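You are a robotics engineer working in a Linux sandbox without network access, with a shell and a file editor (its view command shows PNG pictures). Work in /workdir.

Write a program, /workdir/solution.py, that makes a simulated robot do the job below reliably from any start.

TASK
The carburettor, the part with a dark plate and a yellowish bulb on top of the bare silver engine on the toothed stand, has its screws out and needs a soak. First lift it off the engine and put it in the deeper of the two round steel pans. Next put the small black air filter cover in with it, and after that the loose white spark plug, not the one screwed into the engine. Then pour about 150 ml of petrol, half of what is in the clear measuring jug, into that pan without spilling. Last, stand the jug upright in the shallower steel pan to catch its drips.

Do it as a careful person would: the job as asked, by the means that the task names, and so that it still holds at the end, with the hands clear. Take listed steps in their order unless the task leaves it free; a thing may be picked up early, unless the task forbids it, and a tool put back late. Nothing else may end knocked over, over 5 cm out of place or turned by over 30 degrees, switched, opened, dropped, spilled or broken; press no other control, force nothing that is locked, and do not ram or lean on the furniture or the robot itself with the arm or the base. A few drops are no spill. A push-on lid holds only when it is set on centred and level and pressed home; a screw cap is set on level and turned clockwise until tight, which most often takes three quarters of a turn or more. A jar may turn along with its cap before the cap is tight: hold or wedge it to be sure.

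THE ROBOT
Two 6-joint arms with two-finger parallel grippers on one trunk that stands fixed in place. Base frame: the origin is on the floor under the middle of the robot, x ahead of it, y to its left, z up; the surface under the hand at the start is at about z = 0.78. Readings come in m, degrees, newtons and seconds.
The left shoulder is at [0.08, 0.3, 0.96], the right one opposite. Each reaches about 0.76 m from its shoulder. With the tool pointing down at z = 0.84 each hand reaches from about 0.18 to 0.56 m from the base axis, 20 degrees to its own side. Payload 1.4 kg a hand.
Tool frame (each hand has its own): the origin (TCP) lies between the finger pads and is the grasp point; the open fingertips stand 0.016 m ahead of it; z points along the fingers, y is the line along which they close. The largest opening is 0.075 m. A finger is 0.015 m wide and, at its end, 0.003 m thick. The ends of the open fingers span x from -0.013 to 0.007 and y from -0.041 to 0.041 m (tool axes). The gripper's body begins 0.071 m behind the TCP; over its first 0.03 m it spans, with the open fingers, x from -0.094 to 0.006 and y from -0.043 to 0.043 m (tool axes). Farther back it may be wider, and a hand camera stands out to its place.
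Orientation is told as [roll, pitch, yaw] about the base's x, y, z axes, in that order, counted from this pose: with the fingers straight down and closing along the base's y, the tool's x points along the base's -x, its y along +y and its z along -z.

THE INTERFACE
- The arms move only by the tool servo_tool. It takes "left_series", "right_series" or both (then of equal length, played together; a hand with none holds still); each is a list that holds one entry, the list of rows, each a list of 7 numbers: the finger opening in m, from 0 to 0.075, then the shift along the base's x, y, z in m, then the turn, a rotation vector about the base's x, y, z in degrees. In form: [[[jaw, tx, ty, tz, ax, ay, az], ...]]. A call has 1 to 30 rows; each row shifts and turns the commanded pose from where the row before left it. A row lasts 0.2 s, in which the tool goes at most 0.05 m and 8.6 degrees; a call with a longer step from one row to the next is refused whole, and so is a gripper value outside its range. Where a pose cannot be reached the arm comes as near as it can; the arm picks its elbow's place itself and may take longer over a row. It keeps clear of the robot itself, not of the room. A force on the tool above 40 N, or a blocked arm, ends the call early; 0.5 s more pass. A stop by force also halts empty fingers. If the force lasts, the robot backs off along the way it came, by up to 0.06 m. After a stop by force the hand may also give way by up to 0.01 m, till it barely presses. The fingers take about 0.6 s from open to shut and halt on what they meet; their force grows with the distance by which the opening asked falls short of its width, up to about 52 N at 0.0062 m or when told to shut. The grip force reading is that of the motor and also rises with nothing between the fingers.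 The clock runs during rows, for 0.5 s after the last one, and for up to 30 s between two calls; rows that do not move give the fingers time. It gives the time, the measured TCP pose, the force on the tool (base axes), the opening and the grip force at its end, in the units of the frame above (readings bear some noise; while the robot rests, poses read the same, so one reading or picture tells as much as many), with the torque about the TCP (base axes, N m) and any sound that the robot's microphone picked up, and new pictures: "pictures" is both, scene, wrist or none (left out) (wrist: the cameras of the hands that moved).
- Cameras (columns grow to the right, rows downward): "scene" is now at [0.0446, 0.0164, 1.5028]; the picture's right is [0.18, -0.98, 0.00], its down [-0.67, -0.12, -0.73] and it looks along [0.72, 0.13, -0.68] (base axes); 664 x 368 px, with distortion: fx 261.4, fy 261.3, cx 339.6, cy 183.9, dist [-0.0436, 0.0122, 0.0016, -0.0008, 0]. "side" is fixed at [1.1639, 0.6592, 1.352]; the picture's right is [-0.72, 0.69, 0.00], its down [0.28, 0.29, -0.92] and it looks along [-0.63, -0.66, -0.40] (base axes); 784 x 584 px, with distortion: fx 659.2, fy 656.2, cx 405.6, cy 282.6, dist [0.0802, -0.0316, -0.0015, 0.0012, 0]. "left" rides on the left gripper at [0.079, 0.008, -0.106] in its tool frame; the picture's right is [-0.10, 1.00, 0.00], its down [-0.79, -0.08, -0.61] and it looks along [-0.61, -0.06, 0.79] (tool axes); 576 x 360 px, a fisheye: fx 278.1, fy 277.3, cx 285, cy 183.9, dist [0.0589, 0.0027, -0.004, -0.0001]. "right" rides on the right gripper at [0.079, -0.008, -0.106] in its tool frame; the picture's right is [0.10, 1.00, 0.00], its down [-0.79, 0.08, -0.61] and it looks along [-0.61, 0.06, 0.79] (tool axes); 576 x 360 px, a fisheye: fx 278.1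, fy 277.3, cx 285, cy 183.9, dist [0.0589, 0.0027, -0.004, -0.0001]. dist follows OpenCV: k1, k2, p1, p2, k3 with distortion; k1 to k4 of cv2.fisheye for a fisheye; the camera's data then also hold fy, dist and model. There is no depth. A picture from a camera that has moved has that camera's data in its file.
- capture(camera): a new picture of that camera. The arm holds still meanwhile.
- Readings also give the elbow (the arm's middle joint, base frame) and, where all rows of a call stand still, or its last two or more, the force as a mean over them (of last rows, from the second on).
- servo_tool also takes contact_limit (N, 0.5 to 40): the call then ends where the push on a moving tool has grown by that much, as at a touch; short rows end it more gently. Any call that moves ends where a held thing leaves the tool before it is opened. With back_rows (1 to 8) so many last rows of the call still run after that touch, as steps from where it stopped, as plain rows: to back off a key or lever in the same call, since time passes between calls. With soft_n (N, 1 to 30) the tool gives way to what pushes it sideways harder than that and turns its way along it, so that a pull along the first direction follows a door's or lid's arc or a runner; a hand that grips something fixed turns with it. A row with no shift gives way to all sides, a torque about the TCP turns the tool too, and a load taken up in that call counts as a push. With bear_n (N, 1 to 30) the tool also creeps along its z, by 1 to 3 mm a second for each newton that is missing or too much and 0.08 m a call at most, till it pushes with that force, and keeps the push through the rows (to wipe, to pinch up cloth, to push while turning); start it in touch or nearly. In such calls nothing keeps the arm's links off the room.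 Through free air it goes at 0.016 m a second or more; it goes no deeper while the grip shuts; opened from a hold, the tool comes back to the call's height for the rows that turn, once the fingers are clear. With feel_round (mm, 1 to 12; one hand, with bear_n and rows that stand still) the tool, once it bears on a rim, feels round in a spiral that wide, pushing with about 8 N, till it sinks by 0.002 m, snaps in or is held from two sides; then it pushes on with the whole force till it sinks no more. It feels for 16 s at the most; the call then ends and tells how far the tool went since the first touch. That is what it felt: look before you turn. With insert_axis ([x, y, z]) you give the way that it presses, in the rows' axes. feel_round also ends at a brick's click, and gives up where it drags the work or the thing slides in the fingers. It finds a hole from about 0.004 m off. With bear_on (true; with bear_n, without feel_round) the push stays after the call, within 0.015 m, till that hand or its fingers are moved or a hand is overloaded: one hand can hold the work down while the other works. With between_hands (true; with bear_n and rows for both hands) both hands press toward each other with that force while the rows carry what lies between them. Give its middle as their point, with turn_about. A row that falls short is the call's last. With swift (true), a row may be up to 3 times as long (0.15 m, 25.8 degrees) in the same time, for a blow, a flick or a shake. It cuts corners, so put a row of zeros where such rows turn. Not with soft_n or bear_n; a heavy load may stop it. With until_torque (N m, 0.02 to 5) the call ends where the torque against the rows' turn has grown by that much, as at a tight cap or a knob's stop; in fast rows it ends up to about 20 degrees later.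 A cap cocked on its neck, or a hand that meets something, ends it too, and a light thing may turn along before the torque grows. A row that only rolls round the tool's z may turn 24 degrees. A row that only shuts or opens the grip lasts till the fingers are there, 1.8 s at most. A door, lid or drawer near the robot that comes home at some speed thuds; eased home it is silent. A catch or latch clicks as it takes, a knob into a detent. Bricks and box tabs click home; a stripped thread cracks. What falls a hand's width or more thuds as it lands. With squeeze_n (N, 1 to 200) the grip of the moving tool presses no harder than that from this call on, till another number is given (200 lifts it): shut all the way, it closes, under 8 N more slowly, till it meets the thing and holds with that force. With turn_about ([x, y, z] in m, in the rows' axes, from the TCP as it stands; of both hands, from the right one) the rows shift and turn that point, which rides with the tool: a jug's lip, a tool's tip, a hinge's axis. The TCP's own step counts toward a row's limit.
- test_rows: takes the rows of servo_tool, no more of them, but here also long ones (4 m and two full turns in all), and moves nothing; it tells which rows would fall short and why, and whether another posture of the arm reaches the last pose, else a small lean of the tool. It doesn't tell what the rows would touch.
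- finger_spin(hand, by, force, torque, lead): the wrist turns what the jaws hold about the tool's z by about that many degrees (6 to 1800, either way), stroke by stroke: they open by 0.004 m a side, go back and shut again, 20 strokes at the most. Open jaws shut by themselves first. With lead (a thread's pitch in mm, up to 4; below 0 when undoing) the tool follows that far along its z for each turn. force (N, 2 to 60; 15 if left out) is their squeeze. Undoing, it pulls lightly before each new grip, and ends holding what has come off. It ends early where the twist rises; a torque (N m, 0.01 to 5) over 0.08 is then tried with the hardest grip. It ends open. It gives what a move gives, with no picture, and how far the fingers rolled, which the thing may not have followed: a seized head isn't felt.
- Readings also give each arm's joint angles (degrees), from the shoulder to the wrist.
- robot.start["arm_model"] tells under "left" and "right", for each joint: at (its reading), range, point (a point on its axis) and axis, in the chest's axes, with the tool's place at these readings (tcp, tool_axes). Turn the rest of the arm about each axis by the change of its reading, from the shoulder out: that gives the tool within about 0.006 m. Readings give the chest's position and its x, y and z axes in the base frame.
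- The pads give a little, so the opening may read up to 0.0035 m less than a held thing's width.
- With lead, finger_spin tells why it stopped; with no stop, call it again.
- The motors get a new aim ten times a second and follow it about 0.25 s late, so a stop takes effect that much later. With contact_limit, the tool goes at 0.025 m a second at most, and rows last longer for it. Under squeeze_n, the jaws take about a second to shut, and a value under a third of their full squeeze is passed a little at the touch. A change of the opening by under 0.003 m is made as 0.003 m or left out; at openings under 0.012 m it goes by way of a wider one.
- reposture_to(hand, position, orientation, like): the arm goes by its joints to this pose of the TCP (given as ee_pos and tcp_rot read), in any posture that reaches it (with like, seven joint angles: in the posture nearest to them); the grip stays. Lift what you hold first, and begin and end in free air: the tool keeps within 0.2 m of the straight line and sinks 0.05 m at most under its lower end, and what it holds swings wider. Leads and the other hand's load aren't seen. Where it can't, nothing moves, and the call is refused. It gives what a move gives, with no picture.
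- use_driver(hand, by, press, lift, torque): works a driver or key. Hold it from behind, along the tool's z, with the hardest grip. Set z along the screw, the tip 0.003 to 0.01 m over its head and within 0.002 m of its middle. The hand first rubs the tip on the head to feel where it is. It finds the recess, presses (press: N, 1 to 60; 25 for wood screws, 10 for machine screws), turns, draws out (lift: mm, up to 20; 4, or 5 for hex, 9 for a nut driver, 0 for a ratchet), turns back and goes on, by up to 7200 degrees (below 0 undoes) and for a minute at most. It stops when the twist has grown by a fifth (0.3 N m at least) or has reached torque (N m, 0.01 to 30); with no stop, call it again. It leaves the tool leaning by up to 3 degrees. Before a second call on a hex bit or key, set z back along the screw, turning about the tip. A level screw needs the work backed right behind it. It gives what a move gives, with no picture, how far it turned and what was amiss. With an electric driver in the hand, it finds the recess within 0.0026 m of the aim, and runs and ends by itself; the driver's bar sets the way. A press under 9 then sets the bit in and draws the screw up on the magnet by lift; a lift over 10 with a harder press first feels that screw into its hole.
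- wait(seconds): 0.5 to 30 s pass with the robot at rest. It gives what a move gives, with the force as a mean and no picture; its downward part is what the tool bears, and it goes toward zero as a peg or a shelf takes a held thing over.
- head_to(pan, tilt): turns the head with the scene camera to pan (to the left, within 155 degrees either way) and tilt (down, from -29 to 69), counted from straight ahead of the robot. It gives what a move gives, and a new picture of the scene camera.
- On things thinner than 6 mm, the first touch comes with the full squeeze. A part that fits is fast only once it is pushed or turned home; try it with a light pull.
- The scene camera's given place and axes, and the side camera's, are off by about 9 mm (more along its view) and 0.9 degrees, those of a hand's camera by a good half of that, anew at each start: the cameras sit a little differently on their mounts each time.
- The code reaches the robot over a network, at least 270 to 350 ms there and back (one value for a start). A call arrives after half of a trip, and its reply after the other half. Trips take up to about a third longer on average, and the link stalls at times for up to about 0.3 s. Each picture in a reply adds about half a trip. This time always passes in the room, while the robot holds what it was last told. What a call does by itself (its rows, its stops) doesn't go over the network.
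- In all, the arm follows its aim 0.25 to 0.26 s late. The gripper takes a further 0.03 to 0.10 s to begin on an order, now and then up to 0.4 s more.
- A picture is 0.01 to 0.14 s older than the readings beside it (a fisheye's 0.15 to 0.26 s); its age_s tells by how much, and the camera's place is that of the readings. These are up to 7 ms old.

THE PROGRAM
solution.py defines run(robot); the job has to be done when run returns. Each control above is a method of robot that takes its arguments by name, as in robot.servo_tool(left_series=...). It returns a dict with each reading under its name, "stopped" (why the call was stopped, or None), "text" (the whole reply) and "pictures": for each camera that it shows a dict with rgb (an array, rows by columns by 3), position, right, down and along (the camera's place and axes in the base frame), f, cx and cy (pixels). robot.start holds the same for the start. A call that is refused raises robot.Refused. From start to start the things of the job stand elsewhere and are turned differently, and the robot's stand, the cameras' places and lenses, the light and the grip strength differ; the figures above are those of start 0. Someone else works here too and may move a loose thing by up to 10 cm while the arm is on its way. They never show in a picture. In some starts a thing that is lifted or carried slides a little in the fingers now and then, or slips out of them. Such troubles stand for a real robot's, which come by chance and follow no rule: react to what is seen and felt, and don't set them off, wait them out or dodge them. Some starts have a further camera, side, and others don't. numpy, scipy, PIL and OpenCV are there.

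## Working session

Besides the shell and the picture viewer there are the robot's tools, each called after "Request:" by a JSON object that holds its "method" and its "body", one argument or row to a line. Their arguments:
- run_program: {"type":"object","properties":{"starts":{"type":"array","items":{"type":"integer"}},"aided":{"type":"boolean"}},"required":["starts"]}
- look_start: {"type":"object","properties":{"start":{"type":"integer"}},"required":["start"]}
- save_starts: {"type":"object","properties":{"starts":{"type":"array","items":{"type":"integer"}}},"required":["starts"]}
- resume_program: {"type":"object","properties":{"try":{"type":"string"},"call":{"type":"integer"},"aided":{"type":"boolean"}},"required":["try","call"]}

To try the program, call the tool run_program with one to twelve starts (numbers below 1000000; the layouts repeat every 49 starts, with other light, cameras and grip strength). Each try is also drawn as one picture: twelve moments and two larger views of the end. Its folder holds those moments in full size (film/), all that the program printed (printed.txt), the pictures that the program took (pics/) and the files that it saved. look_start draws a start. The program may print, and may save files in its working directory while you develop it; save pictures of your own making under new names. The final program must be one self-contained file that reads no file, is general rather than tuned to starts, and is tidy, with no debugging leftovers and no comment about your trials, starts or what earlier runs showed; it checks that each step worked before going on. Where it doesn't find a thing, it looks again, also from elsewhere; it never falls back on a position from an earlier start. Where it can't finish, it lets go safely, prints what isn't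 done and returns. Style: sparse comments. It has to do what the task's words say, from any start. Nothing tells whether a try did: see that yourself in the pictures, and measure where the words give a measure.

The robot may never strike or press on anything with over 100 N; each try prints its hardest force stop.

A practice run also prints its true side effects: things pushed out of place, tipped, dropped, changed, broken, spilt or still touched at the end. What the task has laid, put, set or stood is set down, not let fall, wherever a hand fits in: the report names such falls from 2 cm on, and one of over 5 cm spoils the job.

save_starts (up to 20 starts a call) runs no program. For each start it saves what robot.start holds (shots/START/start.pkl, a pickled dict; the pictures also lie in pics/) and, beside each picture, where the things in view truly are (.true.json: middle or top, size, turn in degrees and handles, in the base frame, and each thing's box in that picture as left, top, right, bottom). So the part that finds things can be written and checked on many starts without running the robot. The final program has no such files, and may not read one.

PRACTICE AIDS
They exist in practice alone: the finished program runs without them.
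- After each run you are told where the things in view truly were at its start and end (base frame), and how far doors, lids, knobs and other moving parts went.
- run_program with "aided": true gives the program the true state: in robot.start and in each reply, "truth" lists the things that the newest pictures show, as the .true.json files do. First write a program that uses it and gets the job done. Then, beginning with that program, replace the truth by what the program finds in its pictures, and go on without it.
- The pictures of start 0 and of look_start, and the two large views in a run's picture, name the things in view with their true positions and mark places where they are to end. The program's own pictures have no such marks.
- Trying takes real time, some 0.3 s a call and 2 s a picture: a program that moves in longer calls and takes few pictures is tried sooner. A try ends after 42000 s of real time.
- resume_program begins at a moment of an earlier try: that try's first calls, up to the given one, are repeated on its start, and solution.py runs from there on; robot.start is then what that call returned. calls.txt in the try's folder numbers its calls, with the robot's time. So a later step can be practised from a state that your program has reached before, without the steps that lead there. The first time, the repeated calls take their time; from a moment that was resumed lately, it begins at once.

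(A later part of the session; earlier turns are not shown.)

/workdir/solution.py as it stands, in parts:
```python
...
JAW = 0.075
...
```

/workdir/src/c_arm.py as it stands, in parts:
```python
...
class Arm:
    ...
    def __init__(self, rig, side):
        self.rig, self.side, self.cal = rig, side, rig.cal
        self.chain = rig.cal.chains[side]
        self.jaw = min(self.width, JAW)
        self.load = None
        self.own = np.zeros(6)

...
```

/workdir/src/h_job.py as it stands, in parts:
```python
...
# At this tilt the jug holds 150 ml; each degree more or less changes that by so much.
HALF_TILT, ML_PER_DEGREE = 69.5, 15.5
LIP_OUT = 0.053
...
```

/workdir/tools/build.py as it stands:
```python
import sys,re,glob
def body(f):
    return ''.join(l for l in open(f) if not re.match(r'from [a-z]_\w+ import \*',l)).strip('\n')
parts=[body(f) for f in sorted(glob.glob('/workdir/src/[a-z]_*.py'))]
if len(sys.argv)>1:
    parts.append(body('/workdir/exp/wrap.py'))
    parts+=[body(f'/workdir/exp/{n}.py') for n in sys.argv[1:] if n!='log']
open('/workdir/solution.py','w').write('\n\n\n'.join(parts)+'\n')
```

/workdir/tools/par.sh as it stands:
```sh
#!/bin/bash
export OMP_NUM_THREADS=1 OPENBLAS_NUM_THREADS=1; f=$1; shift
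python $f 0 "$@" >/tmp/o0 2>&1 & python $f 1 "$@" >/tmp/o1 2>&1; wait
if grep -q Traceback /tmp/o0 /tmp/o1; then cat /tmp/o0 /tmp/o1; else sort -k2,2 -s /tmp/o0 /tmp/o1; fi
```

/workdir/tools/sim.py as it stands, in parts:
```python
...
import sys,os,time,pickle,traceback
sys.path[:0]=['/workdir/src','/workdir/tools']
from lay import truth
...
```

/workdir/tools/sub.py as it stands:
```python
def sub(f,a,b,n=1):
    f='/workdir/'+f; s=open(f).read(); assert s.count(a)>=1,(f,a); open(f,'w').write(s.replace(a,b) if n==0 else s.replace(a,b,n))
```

```bash
cd /workdir; grep -h "Done; poured" runs/02[134]_start*/printed.txt | grep -v "about 0" | awk '{print $4, $6, $6-$4-(0.75*$6-75)}' | awk '{s+=$3; q+=$3*$3; n++; printf "%s/%s ", $1,$2} END {print "\nleft-wanted mean",s/n,"sd",sqrt(q/n-(s/n)^2),n}'; grep -c petrol runs/023*/diag.txt; grep -h "release\|after" runs/024_start{226,229,197,234}/diag.txt | cut -c1-120
```

```text
156/307 149/305 161/303 163/299 162/305 153/283 163/307 149/307 154/306 138/306 160/308 153/298 157/306 146/307 156/295 155/297 171/304 155/300 160/295 155/304 165/297 163/296 168/303 
left-wanted mean -6.63043 sd 7.5692 23
runs/023_start104/diag.txt:2
runs/023_start108/diag.txt:2
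runs/023_start111/diag.txt:2
runs/023_start112/diag.txt:2
runs/023_start113/diag.txt:1
runs/023_start114/diag.txt:2
runs/023_start115/diag.txt:0
runs/023_start116/diag.txt:1
runs/023_start119/diag.txt:1
runs/023_start127/diag.txt:0
[94] release carb [-15.   3.  23.]
[99] after carb 2 0.45 was err 1,-2,0 yaw -1 tilt 0/0 now err -1,3,-2 yaw 1 tilt 3/0
[141] release cover [-21.   5.  58.]
[146] after cover 2 0.38 was err 3,1,4 yaw 0 tilt 0/0 now err 2,0,-0 yaw -1 tilt 2/0
[193] release plug [45. -2. 20.]
[198] after plug 2 0.23 was err 1,3,6 yaw -60 tilt 90/90 now err 20,2,2 yaw -69 tilt 112/90
[254] release jug [-226.  -55.   86.]
[332] release jug [  2. -20.  89.]
[340] after jug 3 0.29 was err 1,-4,2 yaw -5 tilt 0/0 now err 2,-3,2 yaw -1 tilt 1/0
[91] release carb [-13.  -1.  23.]
[96] after carb 2 0.45 was err -1,-5,2 yaw -1 tilt 0/0 now err -1,0,-1 yaw 1 tilt 2/0
[139] release cover [-15.   2.  56.]
[144] after cover 2 0.36 was err 2,-2,2 yaw 0 tilt 0/0 now err 3,-0,-1 yaw 0 tilt 1/0
[188] release plug [44.  9. 25.]
[193] after plug 2 0.23 was err -3,1,12 yaw -30 tilt 90/90 now err -2,6,17 yaw -17 tilt 105/90
[247] release jug [-202. -164.   75.]
[279] release jug [-205. -177.   77.]
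[359] release jug [  6. -17.  87.]
[368] after jug 3 0.28 was err 1,-4,1 yaw -1 tilt 0/0 now err 2,-2,1 yaw 0 tilt 0/0
[90] release carb [-12.   9.  27.]
[95] after carb 2 0.44 was err -1,-2,7 yaw 0 tilt 0/0 now err -3,1,1 yaw 1 tilt 2/0
[140] release cover [-16.  11.  54.]
[145] after cover 2 0.30 was err 2,-2,3 yaw -0 tilt 0/0 now err 2,-2,1 yaw 0 tilt 2/0
[195] release plug [ 45. -15.  26.]
[200] after plug 2 0.28 was err 1,-4,13 yaw -172 tilt 89/90 now err 18,-3,8 yaw 170 tilt 121/90
[253] release jug [-219. -258.   78.]
[335] release jug [  6. -18.  89.]
[343] after jug 3 0.26 was err 3,-6,3 yaw -1 tilt 0/0 now err 4,-2,3 yaw 2 tilt 2/0
[92] release carb [-11.   2.  26.]
[97] after carb 2 0.41 was err -0,-3,6 yaw -0 tilt 0/0 now err -3,2,3 yaw 2 tilt 3/0
[164] release cover [-16.   7.  59.]
[169] after cover 2 0.35 was err 5,-3,7 yaw 0 tilt 0/8 now err 2,-0,3 yaw -0 tilt 8/8
[213] release plug [ 42. -18.  27.]
[218] after plug 2 0.23 was err 10,-1,16 yaw -3 tilt 78/102 now err 4,2,20 yaw -9 tilt 121/102
[270] release jug [-338.  -68.   79.]
[350] release jug [ -6. -21.  88.]
[358] after jug 3 0.29 was err -2,-3,2 yaw -3 tilt 0/0 now err 3,-4,1 yaw 0 tilt 1/0
```

```bash
cd /workdir; python - <<'E'
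import sys; sys.path[:0]=['/workdir/tools']
from sub import sub
sub('src/c_arm.py','self.jaw = min(self.width, JAW)','self.jaw = JAW')
sub('src/h_job.py','= 69.5, 15.5','= 69.1, 15.5')
E
python tools/build.py; awk 'length>120' solution.py; python tools/unused.py; bash tools/par.sh tools/sim.py 3 4 | cut -c1-60; python tools/build.py diag
```

```text
s  3 cpu 18 calls 172 rows 2250 pics 102 <carb p0 lean40 rol
s  4 cpu 18 calls 174 rows 2210 pics 102 <carb p0 lean40 rol
```

Request:
{"method": "run_program", "body": {
  "starts": [248,249,252,253,256,266,269,272,274,228],
  "aided": true
}}

```text
start 248: the program ran to its end; ended at 910 s after 349 calls; force stops 0; side effects: none; picture: runs/025_start248/film.png
truly, at the start (base frame, m): carburettor middle [0.462, 0.174, 1.049], turned -125.0 degrees; steel wash tin middle [0.396, -0.132, 0.809], turned -92.0 degrees; air filter cover middle [0.48, 0.4, 0.793], turned -167.0 degrees; new spark plug middle [0.3, 0.284, 0.789], turned -90.0 degrees; measuring jug middle [0.498, -0.431, 0.852], turned -179.0 degrees; screw dish middle [0.643, -0.201, 0.801], turned 56.0 degrees; sprocket engine stand middle [0.457, 0.165, 0.85], turned -90.0 degrees; starter cup middle [0.441, 0.187, 0.982], turned to 0.0 degrees (shut 0.0, open 360.0); bare engine middle [0.456, 0.18, 0.985], turned -125.0 degrees; choke lever middle [0.433, 0.198, 1.059], turned to 0.0 degrees (shut 0.0, open 40.0); intake block middle [0.467, 0.159, 1.021], turned -125.0 degrees; stop switch wire middle [0.539, 0.237, 0.992]; primer bulb middle [0.449, 0.133, 1.046], slid to -0.0 (shut 0.0, open 0.006); throttle lever middle [0.481, 0.138, 1.046], turned to -0.0 degrees (shut 0.0, open 60.0); spark plug middle [0.521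, 0.113, 0.97], turned -125.0 degrees; oily cotton rag middle [0.562, -0.638, 0.794]
truly, at the end (base frame, m): carburettor middle [0.388, -0.129, 0.802], turned -167.0 degrees; steel wash tin middle [0.398, -0.132, 0.809], turned -92.0 degrees; air filter cover middle [0.381, -0.125, 0.834], turned -160.0 degrees; new spark plug middle [0.443, -0.143, 0.793], turned 81.0 degrees; measuring jug middle [0.644, -0.215, 0.866], turned -100.0 degrees; screw dish middle [0.643, -0.201, 0.801], turned 56.0 degrees; starter cup middle [0.441, 0.187, 0.982], turned to 0.0 degrees (shut 0.0, open 360.0); bare engine middle [0.456, 0.18, 0.985], turned -125.0 degrees
truly, parts that move: starter cup turns from 0 (shut) to 360 (open) degrees: 0 at the start, 0 to 0 on the way, 0 at the end; choke lever turns from 0 (shut) to 40 (open) degrees: 0 at the start, 0 to 0.2 on the way, 0.2 at the end; primer bulb slides from 0 (shut) to 6 (open) mm: -0 at the start, -0 to -0 on the way, -0 at the end; throttle lever turns from 0 (shut) to 60 (open) degrees: -0 at the start, -0 to -0 on the way, -0 at the end; toolbox hasp turns from 186 (shut) to 0 (open) degrees: -0 at the start, -0 to -0 on the way, -0 at the end
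Done; poured about 147 of 302 ml.
cpu 143 real 3852

start 249: the program ran to its end; ended at 3177 s after 562 calls; force stops 0; side effects: carburettor on the floor; picture: runs/025_start249/film.png
truly, at the start (base frame, m): carburettor middle [0.462, 0.124, 1.049], turned -125.0 degrees; steel wash tin middle [0.406, -0.114, 0.809], turned -11.0 degrees; air filter cover middle [0.425, 0.358, 0.793], turned 0.0 degrees; new spark plug middle [0.3, 0.234, 0.789], turned -90.0 degrees; measuring jug middle [0.379, -0.366, 0.852], turned -175.0 degrees; screw dish middle [0.634, -0.237, 0.801], turned -42.0 degrees; sprocket engine stand middle [0.457, 0.115, 0.85], turned -90.0 degrees; starter cup middle [0.441, 0.137, 0.982], turned to 0.0 degrees (shut 0.0, open 360.0); bare engine middle [0.456, 0.13, 0.985], turned -125.0 degrees; stop switch wire middle [0.539, 0.187, 0.992]; choke lever middle [0.433, 0.148, 1.059], turned to 0.0 degrees (shut 0.0, open 40.0); intake block middle [0.467, 0.109, 1.021], turned -125.0 degrees; primer bulb middle [0.449, 0.083, 1.046], slid to -0.0 (shut 0.0, open 0.006); spark plug middle [0.521, 0.063, 0.97], turned -125.0 degrees; throttle lever middle [0.481, 0.088, 1.046], turned to -0.0 degrees (shut 0.0, open 60.0); oily cotton rag middle [0.562, -0.688, 0.794]
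truly, at the end (base frame, m): carburettor middle [-1.183, -1.089, 0.018], turned -45.0 degrees; steel wash tin middle [0.406, -0.114, 0.809], turned -11.0 degrees; air filter cover middle [0.425, 0.358, 0.793], turned 0.0 degrees; new spark plug middle [0.3, 0.234, 0.789], turned -90.0 degrees; measuring jug middle [0.379, -0.366, 0.852], turned -175.0 degrees; screw dish middle [0.634, -0.237, 0.801], turned -42.0 degrees
truly, parts that move: starter cup turns from 0 (shut) to 360 (open) degrees: 0 at the start, 0 to 0.2 on the way, 0.2 at the end; choke lever turns from 0 (shut) to 40 (open) degrees: 0 at the start, 0 to 0.6 on the way, 0.6 at the end; primer bulb slides from 0 (shut) to 6 (open) mm: -0 at the start, -0 to -0 on the way, -0 at the end; throttle lever turns from 0 (shut) to 60 (open) degrees: -0 at the start, -0 to -0 on the way, -0 at the end; toolbox hasp turns from 186 (shut) to 0 (open) degrees: -0 at the start, -0 to -0 on the way, -0 at the end; toolbox lid turns from 0 (shut) to 180 (open) degrees: 180 at the start, 180 to 180 on the way, 180 at the end
   [80] stopped: stopped in row 7 (left hand): the held thing left the tool; the commanded pose is now the measured one
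Trouble: stopped in row 7 (left hand): the held thing left the tool; the commanded pose is now the measured one
Trouble: the carburettor is nowhere to be seen
Trouble: the carburettor is nowhere to be seen
Trouble: the carburettor is nowhere to be seen
Trouble: the carburettor is nowhere to be seen
Trouble: the carburettor is nowhere to be seen
Not done (the carburettor is nowhere to be seen): put the carburettor in the deep pan; put the air filter cover in the deep pan; put the spark plug in the deep pan; pour the petrol; stand the jug in the shallow pan
cpu 1417 real 4351

start 252: the program ran to its end; ended at 873 s after 350 calls; force stops 0; side effects: none; picture: runs/025_start252/film.png
truly, at the start (base frame, m): carburettor middle [0.462, 0.124, 1.049], turned -125.0 degrees; steel wash tin middle [0.45, -0.125, 0.809], turned -122.0 degrees; air filter cover middle [0.447, 0.375, 0.793], turned -149.0 degrees; new spark plug middle [0.3, 0.234, 0.789], turned -90.0 degrees; measuring jug middle [0.471, -0.358, 0.852], turned 113.0 degrees; screw dish middle [0.68, -0.25, 0.801], turned -6.0 degrees; sprocket engine stand middle [0.457, 0.115, 0.85], turned -90.0 degrees; starter cup middle [0.441, 0.137, 0.982], turned to 0.0 degrees (shut 0.0, open 360.0); bare engine middle [0.456, 0.13, 0.985], turned -125.0 degrees; stop switch wire middle [0.539, 0.187, 0.992]; choke lever middle [0.433, 0.148, 1.059], turned to 0.0 degrees (shut 0.0, open 40.0); intake block middle [0.467, 0.109, 1.021], turned -125.0 degrees; primer bulb middle [0.449, 0.083, 1.046], slid to -0.0 (shut 0.0, open 0.006); spark plug middle [0.521, 0.063, 0.97], turned -125.0 degrees; throttle lever middle [0.481, 0.088, 1.046], turned to -0.0 degrees (shut 0.0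, open 60.0)
truly, at the end (base frame, m): carburettor middle [0.442, -0.121, 0.802], turned -139.0 degrees; steel wash tin middle [0.451, -0.123, 0.809], turned -121.0 degrees; air filter cover middle [0.433, -0.125, 0.834], turned -139.0 degrees; new spark plug middle [0.494, -0.108, 0.793], turned 70.0 degrees; measuring jug middle [0.687, -0.264, 0.866], turned -59.0 degrees; screw dish middle [0.68, -0.25, 0.801], turned -6.0 degrees
truly, parts that move: starter cup turns from 0 (shut) to 360 (open) degrees: 0 at the start, 0 to 0 on the way, 0 at the end; choke lever turns from 0 (shut) to 40 (open) degrees: 0 at the start, 0 to 2.4 on the way, 2.4 at the end; primer bulb slides from 0 (shut) to 6 (open) mm: -0 at the start, -0 to -0 on the way, -0 at the end; throttle lever turns from 0 (shut) to 60 (open) degrees: -0 at the start, -0 to -0 on the way, -0 at the end; toolbox hasp turns from 186 (shut) to 0 (open) degrees: -0 at the start, -0 to -0 on the way, -0 at the end
Done; poured about 145 of 303 ml.
cpu 137 real 3667

start 253: the program ran to its end; ended at 1078 s after 398 calls; force stops 1, the hardest at 40 N; side effects: none; picture: runs/025_start253/film.png
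truly, at the start (base frame, m): carburettor middle [0.512, 0.174, 1.049], turned -125.0 degrees; steel wash tin middle [0.42, -0.087, 0.809], turned -116.0 degrees; air filter cover middle [0.55, 0.378, 0.793], turned -173.0 degrees; new spark plug middle [0.35, 0.284, 0.789], turned -90.0 degrees; measuring jug middle [0.554, -0.404, 0.852], turned 26.0 degrees; screw dish middle [0.675, -0.128, 0.801], turned -138.0 degrees; starter cup middle [0.491, 0.187, 0.982], turned to 0.0 degrees (shut 0.0, open 360.0); sprocket engine stand middle [0.507, 0.165, 0.85], turned -90.0 degrees; bare engine middle [0.506, 0.18, 0.985], turned -125.0 degrees; choke lever middle [0.483, 0.198, 1.059], turned to 0.0 degrees (shut 0.0, open 40.0); intake block middle [0.517, 0.159, 1.021], turned -125.0 degrees; primer bulb middle [0.499, 0.133, 1.046], slid to -0.0 (shut 0.0, open 0.006); stop switch wire middle [0.589, 0.237, 0.992]; throttle lever middle [0.531, 0.138, 1.046], turned to -0.0 degrees (shut 0.0, open 60.0); spark plug middle [0.571, 0.113, 0.97], turned -125.0 degrees; oily cotton rag middle [0.612, -0.638, 0.794]
truly, at the end (base frame, m): carburettor middle [0.423, -0.081, 0.802], turned -169.0 degrees; steel wash tin middle [0.425, -0.089, 0.809], turned -116.0 degrees; air filter cover middle [0.413, -0.079, 0.834], turned -161.0 degrees; new spark plug middle [0.46, -0.122, 0.799], turned 131.0 degrees; measuring jug middle [0.718, -0.084, 0.866], turned -78.0 degrees; screw dish middle [0.713, -0.072, 0.801], turned -138.0 degrees
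truly, parts that move: starter cup turns from 0 (shut) to 360 (open) degrees: 0 at the start, 0 to 0 on the way, 0 at the end; choke lever turns from 0 (shut) to 40 (open) degrees: 0 at the start, 0 to 0.2 on the way, 0.2 at the end; primer bulb slides from 0 (shut) to 6 (open) mm: -0 at the start, -0 to -0 on the way, -0 at the end; throttle lever turns from 0 (shut) to 60 (open) degrees: -0 at the start, -0 to -0 on the way, -0 at the end; toolbox hasp turns from 186 (shut) to 0 (open) degrees: -0 at the start, -0 to -0 on the way, -0 at the end
   [119] stopped: stopped in row 1 (left hand): the force on the tool passed its limit at 40 N (the readings are from after the stop); the commanded pose is now the measured one
Trouble: stopped in row 1 (left hand): the force on the tool passed its limit at 40 N (the readings are from after the stop); the commanded pose is now the measured one
Done; poured about 154 of 308 ml.
cpu 164 real 4067

start 256: the program ran to its end; ended at 930 s after 365 calls; force stops 0; side effects: none; picture: runs/025_start256/film.png
truly, at the start (base frame, m): carburettor middle [0.512, 0.174, 1.049], turned -125.0 degrees; steel wash tin middle [0.411, -0.13, 0.809], turned 134.0 degrees; air filter cover middle [0.518, 0.405, 0.793], turned 162.0 degrees; new spark plug middle [0.35, 0.284, 0.789], turned -90.0 degrees; measuring jug middle [0.478, -0.408, 0.852], turned 1.0 degrees; screw dish middle [0.728, -0.109, 0.801], turned -175.0 degrees; starter cup middle [0.491, 0.187, 0.982], turned to 0.0 degrees (shut 0.0, open 360.0); sprocket engine stand middle [0.507, 0.165, 0.85], turned -90.0 degrees; bare engine middle [0.506, 0.18, 0.985], turned -125.0 degrees; choke lever middle [0.483, 0.198, 1.059], turned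 to 0.0 degrees (shut 0.0, open 40.0); intake block middle [0.517, 0.159, 1.021], turned -125.0 degrees; primer bulb middle [0.499, 0.133, 1.046], slid to -0.0 (shut 0.0, open 0.006); stop switch wire middle [0.589, 0.237, 0.992]; throttle lever middle [0.531, 0.138, 1.046], turned to -0.0 degrees (shut 0.0, open 60.0); spark plug middle [0.571, 0.113, 0.97], turned -125.0 degrees
truly, at the end (base frame, m): carburettor middle [0.408, -0.125, 0.802], turned -169.0 degrees; steel wash tin middle [0.415, -0.13, 0.809], turned 134.0 degrees; air filter cover middle [0.397, -0.121, 0.834], turned 20.0 degrees; new spark plug middle [0.456, -0.152, 0.793], turned -2.0 degrees; measuring jug middle [0.735, -0.124, 0.866], turned -66.0 degrees; screw dish middle [0.728, -0.109, 0.801], turned -175.0 degrees
truly, parts that move: starter cup turns from 0 (shut) to 360 (open) degrees: 0 at the start, 0 to 0 on the way, 0 at the end; choke lever turns from 0 (shut) to 40 (open) degrees: 0 at the start, 0 to 0.5 on the way, 0.5 at the end; primer bulb slides from 0 (shut) to 6 (open) mm: -0 at the start, -0 to -0 on the way, -0 at the end; throttle lever turns from 0 (shut) to 60 (open) degrees: -0 at the start, -0 to -0 on the way, -0 at the end; toolbox hasp turns from 186 (shut) to 0 (open) degrees: -0 at the start, -0 to -0 on the way, -0 at the end
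Trouble: the air filter cover has been moved
Done; poured about 141 of 297 ml.
cpu 164 real 4104

start 266: the program ran to its end; ended at 917 s after 377 calls; force stops 0; side effects: none; picture: runs/025_start266/film.png
truly, at the start (base frame, m): carburettor middle [0.562, 0.124, 1.049], turned -125.0 degrees; steel wash tin middle [0.437, -0.128, 0.809], turned 66.0 degrees; air filter cover middle [0.611, 0.338, 0.793], turned 51.0 degrees; new spark plug middle [0.4, 0.234, 0.789], turned -90.0 degrees; measuring jug middle [0.423, -0.386, 0.852], turned 26.0 degrees; screw dish middle [0.685, -0.14, 0.801], turned 79.0 degrees; starter cup middle [0.541, 0.137, 0.982], turned to 0.0 degrees (shut 0.0, open 360.0); sprocket engine stand middle [0.557, 0.115, 0.85], turned -90.0 degrees; bare engine middle [0.556, 0.13, 0.985], turned -125.0 degrees; choke lever middle [0.533, 0.148, 1.059], turned to 0.0 degrees (shut 0.0, open 40.0); stop switch wire middle [0.639, 0.187, 0.992]; intake block middle [0.567, 0.109, 1.021], turned -125.0 degrees; primer bulb middle [0.549, 0.083, 1.046], slid to -0.0 (shut 0.0, open 0.006); throttle lever middle [0.581, 0.088, 1.046], turned to -0.0 degrees (shut 0.0, open 60.0); spark plug middle [0.621, 0.063, 0.97], turned -125.0 degrees
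truly, at the end (base frame, m): carburettor middle [0.432, -0.124, 0.802], turned -169.0 degrees; steel wash tin middle [0.438, -0.128, 0.809], turned 67.0 degrees; air filter cover middle [0.42, -0.123, 0.834], turned 20.0 degrees; new spark plug middle [0.484, -0.117, 0.793], turned -73.0 degrees; measuring jug middle [0.69, -0.147, 0.866], turned -58.0 degrees; screw dish middle [0.685, -0.14, 0.801], turned 79.0 degrees
truly, parts that move: starter cup turns from 0 (shut) to 360 (open) degrees: 0 at the start, 0 to 0 on the way, 0 at the end; choke lever turns from 0 (shut) to 40 (open) degrees: 0 at the start, 0 to 0.3 on the way, 0.3 at the end; primer bulb slides from 0 (shut) to 6 (open) mm: -0 at the start, -0 to -0 on the way, -0 at the end; throttle lever turns from 0 (shut) to 60 (open) degrees: -0 at the start, -0 to -0 on the way, -0 at the end; toolbox hasp turns from 186 (shut) to 0 (open) degrees: -0 at the start, -0 to -0 on the way, -0 at the end
Trouble: the air filter cover has been moved
Done; poured about 149 of 297 ml.
cpu 151 real 3698

start 269: the program ran to its end; ended at 1890 s after 554 calls; force stops 0; side effects: none; picture: runs/025_start269/film.png
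truly, at the start (base frame, m): carburettor middle [0.462, 0.174, 1.049], turned -125.0 degrees; steel wash tin middle [0.329, -0.184, 0.809], turned 25.0 degrees; air filter cover middle [0.382, 0.419, 0.793], turned 38.0 degrees; new spark plug middle [0.3, 0.284, 0.789], turned -90.0 degrees; measuring jug middle [0.503, -0.44, 0.852], turned -135.0 degrees; screw dish middle [0.662, -0.112, 0.801], turned 114.0 degrees; sprocket engine stand middle [0.457, 0.165, 0.85], turned -90.0 degrees; starter cup middle [0.441, 0.187, 0.982], turned to 0.0 degrees (shut 0.0, open 360.0); bare engine middle [0.456, 0.18, 0.985], turned -125.0 degrees; choke lever middle [0.433, 0.198, 1.059], turned to 0.0 degrees (shut 0.0, open 40.0); intake block middle [0.467, 0.159, 1.021], turned -125.0 degrees; stop switch wire middle [0.539, 0.237, 0.992]; primer bulb middle [0.449, 0.133, 1.046], slid to -0.0 (shut 0.0, open 0.006); throttle lever middle [0.481, 0.138, 1.046], turned to -0.0 degrees (shut 0.0, open 60.0); spark plug middle [0.521, 0.113, 0.97], turned -125.0 degrees; oily cotton rag middle [0.562, -0.638, 0.794]
truly, at the end (base frame, m): carburettor middle [0.324, -0.173, 0.802], turned -150.0 degrees; steel wash tin middle [0.334, -0.181, 0.809], turned 23.0 degrees; air filter cover middle [0.317, -0.173, 0.834], turned 22.0 degrees; new spark plug middle [0.368, -0.218, 0.793], turned -89.0 degrees; measuring jug middle [0.657, -0.126, 0.866], turned -128.0 degrees; screw dish middle [0.665, -0.113, 0.801], turned 110.0 degrees; primer bulb middle [0.295, -0.204, 0.799], slid to -0.0 (shut 0.0, open 0.006); throttle lever middle [0.326, -0.214, 0.799], turned to -0.0 degrees (shut 0.0, open 60.0); starter cup middle [0.442, 0.187, 0.982], turned to 0.0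 degrees (shut 0.0, open 360.0); bare engine middle [0.456, 0.18, 0.985], turned -125.0 degrees
truly, parts that move: starter cup turns from 0 (shut) to 360 (open) degrees: 0 at the start, 0 to 0 on the way, 0 at the end; choke lever turns from 0 (shut) to 40 (open) degrees: 0 at the start, 0 to 9.1 on the way, 9.1 at the end; primer bulb slides from 0 (shut) to 6 (open) mm: -0 at the start, -0 to -0 on the way, -0 at the end; throttle lever turns from 0 (shut) to 60 (open) degrees: -0 at the start, -0 to -0 on the way, -0 at the end; toolbox hasp turns from 186 (shut) to 0 (open) degrees: -0 at the start, -0 to -0 on the way, -0 at the end
   [79] stopped: stopped in row 9 (left hand): the held thing left the tool; the commanded pose is now the measured one
Trouble: stopped in row 9 (left hand): the held thing left the tool; the commanded pose is now the measured one
Trouble: the fingers have met something on their way
   [273] stopped: stopped in row 2 (left hand): the held thing left the tool; the commanded pose is now the measured one
Trouble: stopped in row 2 (left hand): the held thing left the tool; the commanded pose is now the measured one
Done; poured about 143 of 301 ml.
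cpu 584 real 4182

start 272: the program ran to its end; ended at 966 s after 372 calls; force stops 0; side effects: none; picture: runs/025_start272/film.png
truly, at the start (base frame, m): carburettor middle [0.562, 0.174, 1.049], turned -125.0 degrees; steel wash tin middle [0.445, -0.08, 0.809], turned -163.0 degrees; air filter cover middle [0.517, 0.374, 0.793], turned 95.0 degrees; new spark plug middle [0.4, 0.284, 0.789], turned -90.0 degrees; measuring jug middle [0.55, -0.387, 0.852], turned 91.0 degrees; screw dish middle [0.737, -0.303, 0.801], turned 67.0 degrees; sprocket engine stand middle [0.557, 0.165, 0.85], turned -90.0 degrees; starter cup middle [0.541, 0.187, 0.982], turned to 0.0 degrees (shut 0.0, open 360.0); bare engine middle [0.556, 0.18, 0.985], turned -125.0 degrees; choke lever middle [0.533, 0.198, 1.059], turned to 0.0 degrees (shut 0.0, open 40.0); intake block middle [0.567, 0.159, 1.021], turned -125.0 degrees; stop switch wire middle [0.639, 0.237, 0.992]; primer bulb middle [0.549, 0.133, 1.046], slid to -0.0 (shut 0.0, open 0.006); throttle lever middle [0.581, 0.138, 1.046], turned to -0.0 degrees (shut 0.0, open 60.0); spark plug middle [0.621, 0.113, 0.97], turned -125.0 degrees; oily cotton rag middle [0.662, -0.638, 0.794]
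truly, at the end (base frame, m): carburettor middle [0.444, -0.076, 0.802], turned -159.0 degrees; steel wash tin middle [0.448, -0.08, 0.809], turned -163.0 degrees; air filter cover middle [0.435, -0.073, 0.834], turned 20.0 degrees; new spark plug middle [0.49, -0.099, 0.798], turned -115.0 degrees; measuring jug middle [0.741, -0.32, 0.866], turned -77.0 degrees; screw dish middle [0.737, -0.303, 0.801], turned 67.0 degrees
truly, parts that move: starter cup turns from 0 (shut) to 360 (open) degrees: 0 at the start, 0 to 0 on the way, 0 at the end; choke lever turns from 0 (shut) to 40 (open) degrees: 0 at the start, 0 to 0 on the way, 0 at the end; primer bulb slides from 0 (shut) to 6 (open) mm: -0 at the start, -0 to -0 on the way, -0 at the end; throttle lever turns from 0 (shut) to 60 (open) degrees: -0 at the start, -0 to -0 on the way, -0 at the end
Done; poured about 150 of 299 ml.
cpu 163 real 3736

start 274: the program ran to its end; ended at 899 s after 342 calls; force stops 0; side effects: none; picture: runs/025_start274/film.png
truly, at the start (base frame, m): carburettor middle [0.512, 0.224, 1.049], turned -125.0 degrees; steel wash tin middle [0.452, -0.053, 0.809], turned -88.0 degrees; air filter cover middle [0.357, 0.49, 0.793], turned 151.0 degrees; new spark plug middle [0.35, 0.334, 0.789], turned -90.0 degrees; measuring jug middle [0.525, -0.263, 0.852], turned 44.0 degrees; screw dish middle [0.689, -0.039, 0.801], turned -128.0 degrees; sprocket engine stand middle [0.507, 0.215, 0.85], turned -90.0 degrees; starter cup middle [0.491, 0.237, 0.982], turned to 0.0 degrees (shut 0.0, open 360.0); bare engine middle [0.506, 0.23, 0.985], turned -125.0 degrees; choke lever middle [0.483, 0.248, 1.059], turned to 0.0 degrees (shut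 0.0, open 40.0); intake block middle [0.517, 0.209, 1.021], turned -125.0 degrees; primer bulb middle [0.499, 0.183, 1.046], slid to -0.0 (shut 0.0, open 0.006); throttle lever middle [0.531, 0.188, 1.046], turned to -0.0 degrees (shut 0.0, open 60.0); stop switch wire middle [0.589, 0.287, 0.992]; spark plug middle [0.571, 0.163, 0.97], turned -125.0 degrees; oily cotton rag middle [0.612, -0.588, 0.794]
truly, at the end (base frame, m): carburettor middle [0.449, -0.052, 0.802], turned -157.0 degrees; steel wash tin middle [0.453, -0.053, 0.809], turned -89.0 degrees; air filter cover middle [0.438, -0.051, 0.834], turned 21.0 degrees; new spark plug middle [0.499, -0.064, 0.793], turned 95.0 degrees; measuring jug middle [0.696, -0.048, 0.866], turned -63.0 degrees; screw dish middle [0.689, -0.039, 0.801], turned -128.0 degrees; starter cup middle [0.491, 0.237, 0.982], turned to 0.0 degrees (shut 0.0, open 360.0); bare engine middle [0.506, 0.23, 0.985], turned -125.0 degrees
truly, parts that move: starter cup turns from 0 (shut) to 360 (open) degrees: 0 at the start, 0 to 0 on the way, 0 at the end; choke lever turns from 0 (shut) to 40 (open) degrees: 0 at the start, 0 to 0 on the way, 0 at the end; primer bulb slides from 0 (shut) to 6 (open) mm: -0 at the start, -0 to -0 on the way, -0 at the end; throttle lever turns from 0 (shut) to 60 (open) degrees: -0 at the start, -0 to -0 on the way, -0 at the end; toolbox hasp turns from 186 (shut) to 0 (open) degrees: -0 at the start, -0 to -0 on the way, -0 at the end
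Done; poured about 154 of 295 ml.
cpu 155 real 3665

start 228: the program ran to its end; ended at 860 s after 338 calls; force stops 0; side effects: none; picture: runs/025_start228/film.png
truly, at the start (base frame, m): carburettor middle [0.562, 0.124, 1.049], turned -125.0 degrees; steel wash tin middle [0.466, -0.132, 0.809], turned 49.0 degrees; air filter cover middle [0.516, 0.382, 0.793], turned -118.0 degrees; new spark plug middle [0.4, 0.234, 0.789], turned -90.0 degrees; measuring jug middle [0.437, -0.445, 0.852], turned 174.0 degrees; screw dish middle [0.741, -0.157, 0.801], turned 179.0 degrees; starter cup middle [0.541, 0.137, 0.982], turned to 0.0 degrees (shut 0.0, open 360.0); sprocket engine stand middle [0.557, 0.115, 0.85], turned -90.0 degrees; bare engine middle [0.556, 0.13, 0.985], turned -125.0 degrees; choke lever middle [0.533, 0.148, 1.059], turned to 0.0 degrees (shut 0.0, open 40.0); intake block middle [0.567, 0.109, 1.021], turned -125.0 degrees; stop switch wire middle [0.639, 0.187, 0.992]; primer bulb middle [0.549, 0.083, 1.046], slid to -0.0 (shut 0.0, open 0.006); throttle lever middle [0.581, 0.088, 1.046], turned to -0.0 degrees (shut 0.0, open 60.0); spark plug middle [0.621, 0.063, 0.97], turned -125.0 degrees
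truly, at the end (base frame, m): carburettor middle [0.46, -0.133, 0.802], turned -170.0 degrees; steel wash tin middle [0.468, -0.132, 0.809], turned 49.0 degrees; air filter cover middle [0.449, -0.132, 0.834], turned -160.0 degrees; new spark plug middle [0.514, -0.133, 0.792], turned -59.0 degrees; measuring jug middle [0.745, -0.167, 0.866], turned -76.0 degrees; screw dish middle [0.741, -0.157, 0.801], turned 179.0 degrees
truly, parts that move: starter cup turns from 0 (shut) to 360 (open) degrees: 0 at the start, 0 to 0 on the way, 0 at the end; choke lever turns from 0 (shut) to 40 (open) degrees: 0 at the start, 0 to 0 on the way, 0 at the end; primer bulb slides from 0 (shut) to 6 (open) mm: -0 at the start, -0 to -0 on the way, -0 at the end; throttle lever turns from 0 (shut) to 60 (open) degrees: -0 at the start, -0 to -0 on the way, -0 at the end
Done; poured about 166 of 304 ml.
cpu 135 real 3548
```

```bash
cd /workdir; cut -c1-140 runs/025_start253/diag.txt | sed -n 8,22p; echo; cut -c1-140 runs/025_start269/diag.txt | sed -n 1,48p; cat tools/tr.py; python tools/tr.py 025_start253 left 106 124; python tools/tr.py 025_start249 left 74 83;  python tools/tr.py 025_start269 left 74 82
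```

```text
[87] release carb [-10.  10.  27.]
[92] after carb 2 0.41 was err -3,-3,9 yaw -1 tilt 0/0 now err -3,2,0 yaw 2 tilt 3/0
[102] identify cover 3 0.56 err -0,0,0 yaw -1 tilt 0/0 guess err -2,1,0 yaw 5 tilt 0/0 1s
[107] track cover False was err -0,0,0 yaw -1 tilt 0/0 now err -1,-1,-0 yaw 0 tilt 0/0 1s
[113] track cover False was err -1,-1,-0 yaw 0 tilt 0/0 now err -0,-1,-0 yaw 1 tilt 1/0 1s
[119]    [119] stopped: stopped in row 1 (left hand): the force on the tool passed its limit at 40 N (the readings are from after the stop);
[119] Trouble: stopped in row 1 (left hand): the force on the tool passed its limit at 40 N (the readings are from after the stop); the comm
[132] identify tin 3 0.51 err 1,1,-0 yaw 0 tilt 0/0 guess err 0,-1,-1 yaw 0 tilt 0/0 1s
[143] identify cover 3 0.64 err -0,1,0 yaw -1 tilt 0/0 guess err -10,-8,0 yaw -180 tilt 180/0 6s
[150] track cover False was err -0,1,0 yaw -1 tilt 0/0 now err 0,-0,-0 yaw 1 tilt 1/0 1s
[157] track cover False was err 0,-0,-0 yaw 1 tilt 1/0 now err 0,-0,-0 yaw 0 tilt 1/0 1s
[165] in_hand cover was err 3,-1,1 yaw 0 tilt 2/2 now err 3,-1,1 yaw 1 tilt 2/2 w 0.0598 0s
[173] in_hand cover was err 2,-1,1 yaw 1 tilt 1/1 now err 2,-1,0 yaw 1 tilt 1/1 w 0.0597 0s
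[174] track tin False was err 1,1,-0 yaw 0 tilt 0/0 now err 1,-0,-0 yaw 0 tilt 0/0 1s
[180] release cover [-12.  11.  55.]

[48] identify tin 3 0.39 err 2,-3,1 yaw 0 tilt 1/0 guess err -1,0,-1 yaw 0 tilt 0/0 1s
[58] identify carb 3 0.38 err -6,2,2 yaw 2 tilt 0/0 guess err -2,-1,1 yaw -3 tilt 0/0 2s
[67] track carb False was err -6,2,2 yaw 2 tilt 0/0 now err -2,-1,0 yaw 1 tilt 1/0 1s
[71] track carb False was err -2,-1,0 yaw 1 tilt 1/0 now err -0,-4,-0 yaw -0 tilt 1/0 1s
[78] in_hand carb was err -1,-2,-1 yaw -1 tilt 3/2 now err 1,-4,1 yaw -1 tilt 1/2 w 0.0588 0s
[79]    [79] stopped: stopped in row 9 (left hand): the held thing left the tool; the commanded pose is now the measured one
[79] Trouble: stopped in row 9 (left hand): the held thing left the tool; the commanded pose is now the measured one
[93] identify tin 3 0.47 err 2,-2,1 yaw 0 tilt 0/0 guess err -1,0,-1 yaw 0 tilt 0/0 1s
[101] identify carb 1 0.21 err 3,4,0 yaw 0 tilt 0/0 guess err -9,3,29 yaw 16 tilt 102/0 9s
[109] identify carb 1 0.21 err 3,4,0 yaw 0 tilt 0/0 guess err -9,3,29 yaw 16 tilt 102/0 8s
[116] identify carb 3 0.02 err -123,282,181 yaw -21 tilt 28/0 guess err -173,157,244 yaw -85 tilt 0/0 17s
[124] identify carb 3 0.06 err 72,652,28 yaw 109 tilt 139/0 guess err -42,160,149 yaw 139 tilt 82/0 16s
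[134] track carb False was err 3,4,0 yaw 0 tilt 0/0 now err 3,7,-2 yaw 3 tilt 0/0 1s
[138] track carb False was err 3,7,-2 yaw 3 tilt 0/0 now err 4,7,-2 yaw 4 tilt 0/0 1s
[142] Trouble: the fingers have met something on their way
[156] identify tin 3 0.51 err 2,-2,0 yaw 0 tilt 0/0 guess err -1,0,-1 yaw 0 tilt 0/0 1s
[166] identify carb 3 0.12 err -3,697,11 yaw 83 tilt 164/0 guess err -341,340,29 yaw -56 tilt 102/0 15s
[173] identify carb 3 0.01 err 17,716,0 yaw 53 tilt 180/0 guess err -3,697,11 yaw 83 tilt 164/0 14s
[182] identify carb 3 -0.03 err 34,613,12 yaw 7 tilt 36/0 guess err -331,461,12 yaw 14 tilt 55/0 13s
[188] identify carb 3 0.07 err -387,336,15 yaw -75 tilt 63/0 guess err -375,299,18 yaw 139 tilt 103/0 14s
[194] identify carb 3 0.07 err 94,679,15 yaw 89 tilt 156/0 guess err -323,357,18 yaw -53 tilt 103/0 14s
[198] identify carb 1 0.12 err 1,3,3 yaw 1 tilt 5/0 guess err 68,146,1 yaw -79 tilt 180/0 8s
[201] identify carb 1 0.25 err 3,4,0 yaw 1 tilt 0/0 guess err 1,3,3 yaw 1 tilt 5/0 9s
[209] identify carb 2 0.22 err -0,4,3 yaw -0 tilt 0/0 guess err 16,144,37 yaw -68 tilt 103/0 9s
[211] identify carb 1 0.23 err 0,4,2 yaw 1 tilt 0/0 guess err -0,4,3 yaw -0 tilt 0/0 9s
[218] identify carb 3 -0.05 err -180,113,248 yaw 169 tilt 90/0 guess err -177,108,244 yaw -77 tilt 103/0 18s
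[228] track carb False was err 3,4,0 yaw 1 tilt 0/0 now err 4,7,1 yaw 3 tilt 0/0 1s
[231] track carb False was err 4,7,1 yaw 3 tilt 0/0 now err 4,7,2 yaw 3 tilt 1/0 1s
[238] in_hand carb was err 7,6,1 yaw -2 tilt 9/6 now err 36,31,19 yaw -1 tilt 10/6 w 0.0586 1s
[244] in_hand carb was err 49,0,6 yaw 1 tilt 23/20 now err 62,-2,-21 yaw -3 tilt 30/20 w 0.0586 1s
[245] track tin False was err 2,-2,0 yaw 0 tilt 0/0 now err 1,-2,-1 yaw 0 tilt 0/0 2s
[252] in_hand carb was err 48,-38,-8 yaw -4 tilt 22/14 now err 36,-27,-6 yaw -10 tilt 19/14 w 0.0586 1s
[253] track tin False was err 1,-2,-1 yaw 0 tilt 0/0 now err 0,-7,0 yaw 0 tilt 0/0 2s
[259] in_hand carb was err 47,-2,-12 yaw -10 tilt 23/15 now err 50,-3,-15 yaw -13 tilt 24/15 w 0.0586 1s
[260] track tin False was err 0,-7,0 yaw 0 tilt 0/0 now err 1,-2,-1 yaw 0 tilt 0/0 1s
[266] in_hand carb was err -33,-39,-2 yaw -14 tilt 31/29 now err -32,-39,-3 yaw -13 tilt 31/29 w 0.0583 0s
[267] track tin False was err 1,-2,-1 yaw 0 tilt 0/0 now err -6,-4,2 yaw 0 tilt 0/0 1s
[273]    [273] stopped: stopped in row 2 (left hand): the held thing left the tool; the commanded pose is now the measured one
[273] Trouble: stopped in row 2 (left hand): the held thing left the tool; the commanded pose is now the measured one
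[288] identify tin 3 0.51 err 1,-2,1 yaw 0 tilt 0/0 guess err 3,-4,-1 yaw 0 tilt 0/0 1s
[299] identify carb 3 0.34 err 2,-7,-4 yaw 2 tilt 15/19 guess err -21,-66,29 yaw -125 tilt 90/19 34s
[305] identify carb 3 0.36 err 2,-8,-4 yaw 1 tilt 15/19 guess err 2,-7,-4 yaw 2 tilt 15/19 32s
[310] track carb False was err 2,-8,-4 yaw 1 tilt 15/19 now err 2,-6,-3 yaw 2 tilt 15/19 1s
[314] track carb False was err 2,-6,-3 yaw 2 tilt 15/19 now err 2,-6,-2 yaw 3 tilt 15/19 1s
[322] in_hand carb was err 2,-4,-2 yaw 3 tilt 14/17 now err 7,-2,-0 yaw 5 tilt 18/17 w 0.0588 1s
[328] in_hand carb was err 0,-7,-1 yaw 4 tilt 0/2 now err 0,-7,-1 yaw 4 tilt 0/2 w 0.0588 1s
[329] track tin False was err 1,-2,1 yaw 0 tilt 0/0 now err 2,-2,1 yaw 0 tilt 0/0 2s
[335] release carb [-14.   5.  24.]
import sys; sys.path[:0]=['/workdir/tools','/workdir/src']
import pickle,numpy as np
np.set_printoptions(suppress=True,linewidth=200)
run,h=sys.argv[1:3]; log=pickle.load(open(f'/workdir/runs/{run}/log.pkl','rb')); cmd=np.array(log[0][2][h+'_ee_pos'])
for i,(n,k,o) in enumerate(log):
    r=np.array((k.get(h+'_series') or [[[0]*7]])[0]); cmd=cmd+r[:,1:4].sum(0)
    if int(sys.argv[3])<=i<=int(sys.argv[4]) and h+'_ee_pos' in o:
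        print(i,n[:5],len(r),(r[:,1:4].sum(0)*1e3).round(1),r[:,4:].sum(0).round(1),o[h+'_ee_pos'],'lag',((cmd-o[h+'_ee_pos'])*1e3).round(),o[h+'_tcp_rot'],o[h+'_contact_force'],o[h+'_width'],(o['stopped'] or '')[:30])
108 servo 4 [  9.4 -19.5 -38.1] [-0.2  0.2  1.5] [0.5417, 0.3935, 0.8534] lag [-1. -3. -7.] [-1.1, -30.0, -62.0] [-0.1, 0.4, 2.3] 0.0749 
109 servo 1 [-1.4 -2.5 -3.4] [0.1 0.4 0.4] [0.5398, 0.3918, 0.8478] lag [-1. -4. -5.] [-1.6, -30.0, -61.2] [6.9, 2.8, 1.7] 0.0749 
110 servo 1 [ 0.3 -1.   1.7] [ 0.3  0.1 -0.1] [0.5383, 0.3893, 0.8472] lag [ 1. -2. -2.] [-2.3, -29.7, -60.6] [0.5, 0.2, -0.2] 0.0749 
111 servo 1 [1.7 1.3 2.3] [ 0.3 -0.5 -0.3] [0.5398, 0.3897, 0.8488] lag [ 1. -1. -2.] [-2.0, -29.6, -60.9] [-7.3, -1.5, -0.8] 0.0749 
114 servo 4 [  5.3  -8.4 -14.1] [ 0.4 -0.3 -0.2] [0.5474, 0.3824, 0.8413] lag [-1. -2. -8.] [-0.6, -29.8, -61.9] [-1.5, 0.9, 1.4] 0.0749 
115 servo 1 [-2. -1. -6.] [0.  0.8 0.1] [0.5442, 0.3807, 0.831] lag [ 0. -2. -4.] [-1.5, -29.6, -61.5] [3.0, 2.0, 1.2] 0.0749 
116 servo 1 [0.4 0.3 1.6] [0.1 0.  0.1] [0.5442, 0.3807, 0.8311] lag [ 1. -1. -3.] [-1.6, -29.6, -61.5] [-6.3, -1.7, 0.2] 0.0749 
117 servo 6 [  7.2 -11.6 -20.8] [ 0.3 -0.   0.2] [0.5516, 0.3697, 0.8128] lag [ 0. -2. -5.] [-1.6, -29.0, -61.3] [-1.3, 0.0, 1.1] 0.0749 
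118 servo 1 [-0.2 -0.6 -2.2] [-0.2 -0.3  0. ] [0.5532, 0.3697, 0.8112] lag [-1. -3. -6.] [-1.0, -29.1, -61.5] [5.6, 2.3, 0.7] 0.0749 
119 servo 2 [0. 0. 0.] [0. 0. 0.] [0.5571, 0.3718, 0.8219] lag [ -5.  -5. -16.] [0.5, -29.8, -62.0] [-0.8, -0.6, 0.9] 0.0528 stopped in row 1 (left hand): 
120 wait 1 [0. 0. 0.] [0 0 0] [0.5571, 0.3719, 0.8219] lag [ -5.  -5. -16.] [0.5, -29.8, -62.0] [-1.0, 0.2, 1.8] 0.0528 
121 servo 2 [0. 0. 0.] [0. 0. 0.] [0.557, 0.3716, 0.8218] lag [ -5.  -5. -16.] [0.5, -29.7, -62.0] [-0.6, 0.2, 1.7] 0.0688 
122 servo 12 [-15.1  25.7  52.1] [-0.1 -0.   0. ] [0.5336, 0.3924, 0.8545] lag [3. 0. 3.] [-2.4, -28.6, -60.5] [0.3, -1.6, -3.3] 0.0688 
123 servo 30 [-291.4  133.8  159.5] [ 6.9 21.8 99.3] [0.2485, 0.53, 1.0233] lag [-3. -3. -6.] [-1.9, -9.8, 38.7] [3.6, 3.7, 3.1] 0.0688 
124 servo 6 [-54.  -11.6  15.3] [ 1.8  2.2 20.6] [0.1942, 0.5188, 1.0379] lag [-3. -4. -6.] [0.7, -9.3, 58.9] [1.3, 2.2, 0.8] 0.0688 
74 servo 6 [ 13.4 -10.3 -20.9] [-0.1 -0.   0. ] [0.4449, 0.1393, 1.0742] lag [ 1. -1. -6.] [0.4, -40.2, -36.5] [-0.4, 0.7, 1.1] 0.075 
75 servo 1 [ 1.4  1.3 -4.8] [0.1 0.4 0.7] [0.4464, 0.1412, 1.0679] lag [ 1. -2. -5.] [0.4, -39.7, -35.6] [-4.3, 0.7, -2.0] 0.075 
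76 servo 2 [0. 0. 0.] [0. 0. 0.] [0.4462, 0.141, 1.0679] lag [ 1. -1. -5.] [0.4, -39.7, -35.6] [0.9, 0.3, 2.9] 0.0587 
77 wait 1 [0. 0. 0.] [0 0 0] [0.4461, 0.1407, 1.0678] lag [ 1. -1. -5.] [0.4, -39.7, -35.6] [-1.3, 0.6, -0.2] 0.0587 
78 servo 10 [ 0.5 -0.2 50. ] [ 0.  0. -0.] [0.4435, 0.1428, 1.1064] lag [ 4. -3.  7.] [-0.3, -37.6, -35.1] [-3.2, 1.2, -3.8] 0.0587 
80 servo 30 [ -64.  -246.7 -189.9] [  0.5   0.7 -27.3] [0.4439, 0.0628, 1.1113] lag [ -60. -170. -188.] [6.1, -41.1, -52.9] [1.3, -0.2, 0.6] 0.0 stopped in row 7 (left hand): 
81 wait 1 [0. 0. 0.] [0 0 0] [0.4439, 0.0627, 1.1113] lag [ -60. -170. -188.] [6.1, -41.1, -52.9] [-0.2, 0.0, 0.6] 0.0 
82 servo 2 [0. 0. 0.] [0. 0. 0.] [0.4439, 0.0627, 1.1113] lag [ -60. -170. -188.] [6.1, -41.1, -52.9] [0.6, -0.5, 0.2] 0.016 
83 servo 12 [-28.1  27.2  45.4] [ 0.  0. -0.] [0.4182, 0.0889, 1.1495] lag [ -63. -169. -181.] [5.8, -40.3, -52.5] [-0.4, -0.4, -2.6] 0.016 
74 servo 6 [ 14.3 -11.1 -22.1] [-0.2 -0.1 -0.3] [0.4456, 0.1868, 1.0767] lag [ 2. -2. -6.] [-1.1, -42.5, -33.4] [-0.4, 0.9, 1.2] 0.0749 
75 servo 2 [0. 0. 0.] [0. 0. 0.] [0.4461, 0.1864, 1.0771] lag [ 2. -1. -6.] [-1.2, -42.9, -33.3] [2.3, -0.9, 4.8] 0.0588 
76 wait 1 [0. 0. 0.] [0 0 0] [0.4464, 0.1864, 1.0771] lag [ 2. -1. -6.] [-1.2, -42.9, -33.3] [2.1, -1.1, 3.9] 0.0588 
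77 servo 10 [ 0.4 -0.1 50. ] [-0. -0. -0.] [0.4426, 0.1873, 1.1144] lag [ 6. -2.  6.] [-2.1, -40.8, -32.6] [-4.1, 1.2, -6.8] 0.0588 
79 servo 30 [ -97.1 -303.2 -200.2] [  5.    3.  -38.9] [0.4631, 0.0717, 1.1301] lag [-112. -190. -210.] [4.6, -51.8, -51.3] [0.4, 0.5, 0.7] 0.0 stopped in row 9 (left hand): 
80 wait 1 [0. 0. 0.] [0 0 0] [0.4631, 0.0717, 1.1301] lag [-112. -190. -210.] [4.6, -51.8, -51.3] [-0.1, 0.5, 0.0] 0.0 
81 servo 2 [0. 0. 0.] [0. 0. 0.] [0.4632, 0.072, 1.1301] lag [-112. -190. -210.] [4.6, -51.8, -51.2] [0.7, 0.3, 0.5] 0.0161 
82 servo 12 [-25.1  26.6  47.8] [ 0.1 -0.1  0. ] [0.4402, 0.0954, 1.1706] lag [-114. -187. -202.] [4.0, -51.0, -50.6] [-0.9, -0.1, -3.6] 0.0161 
```

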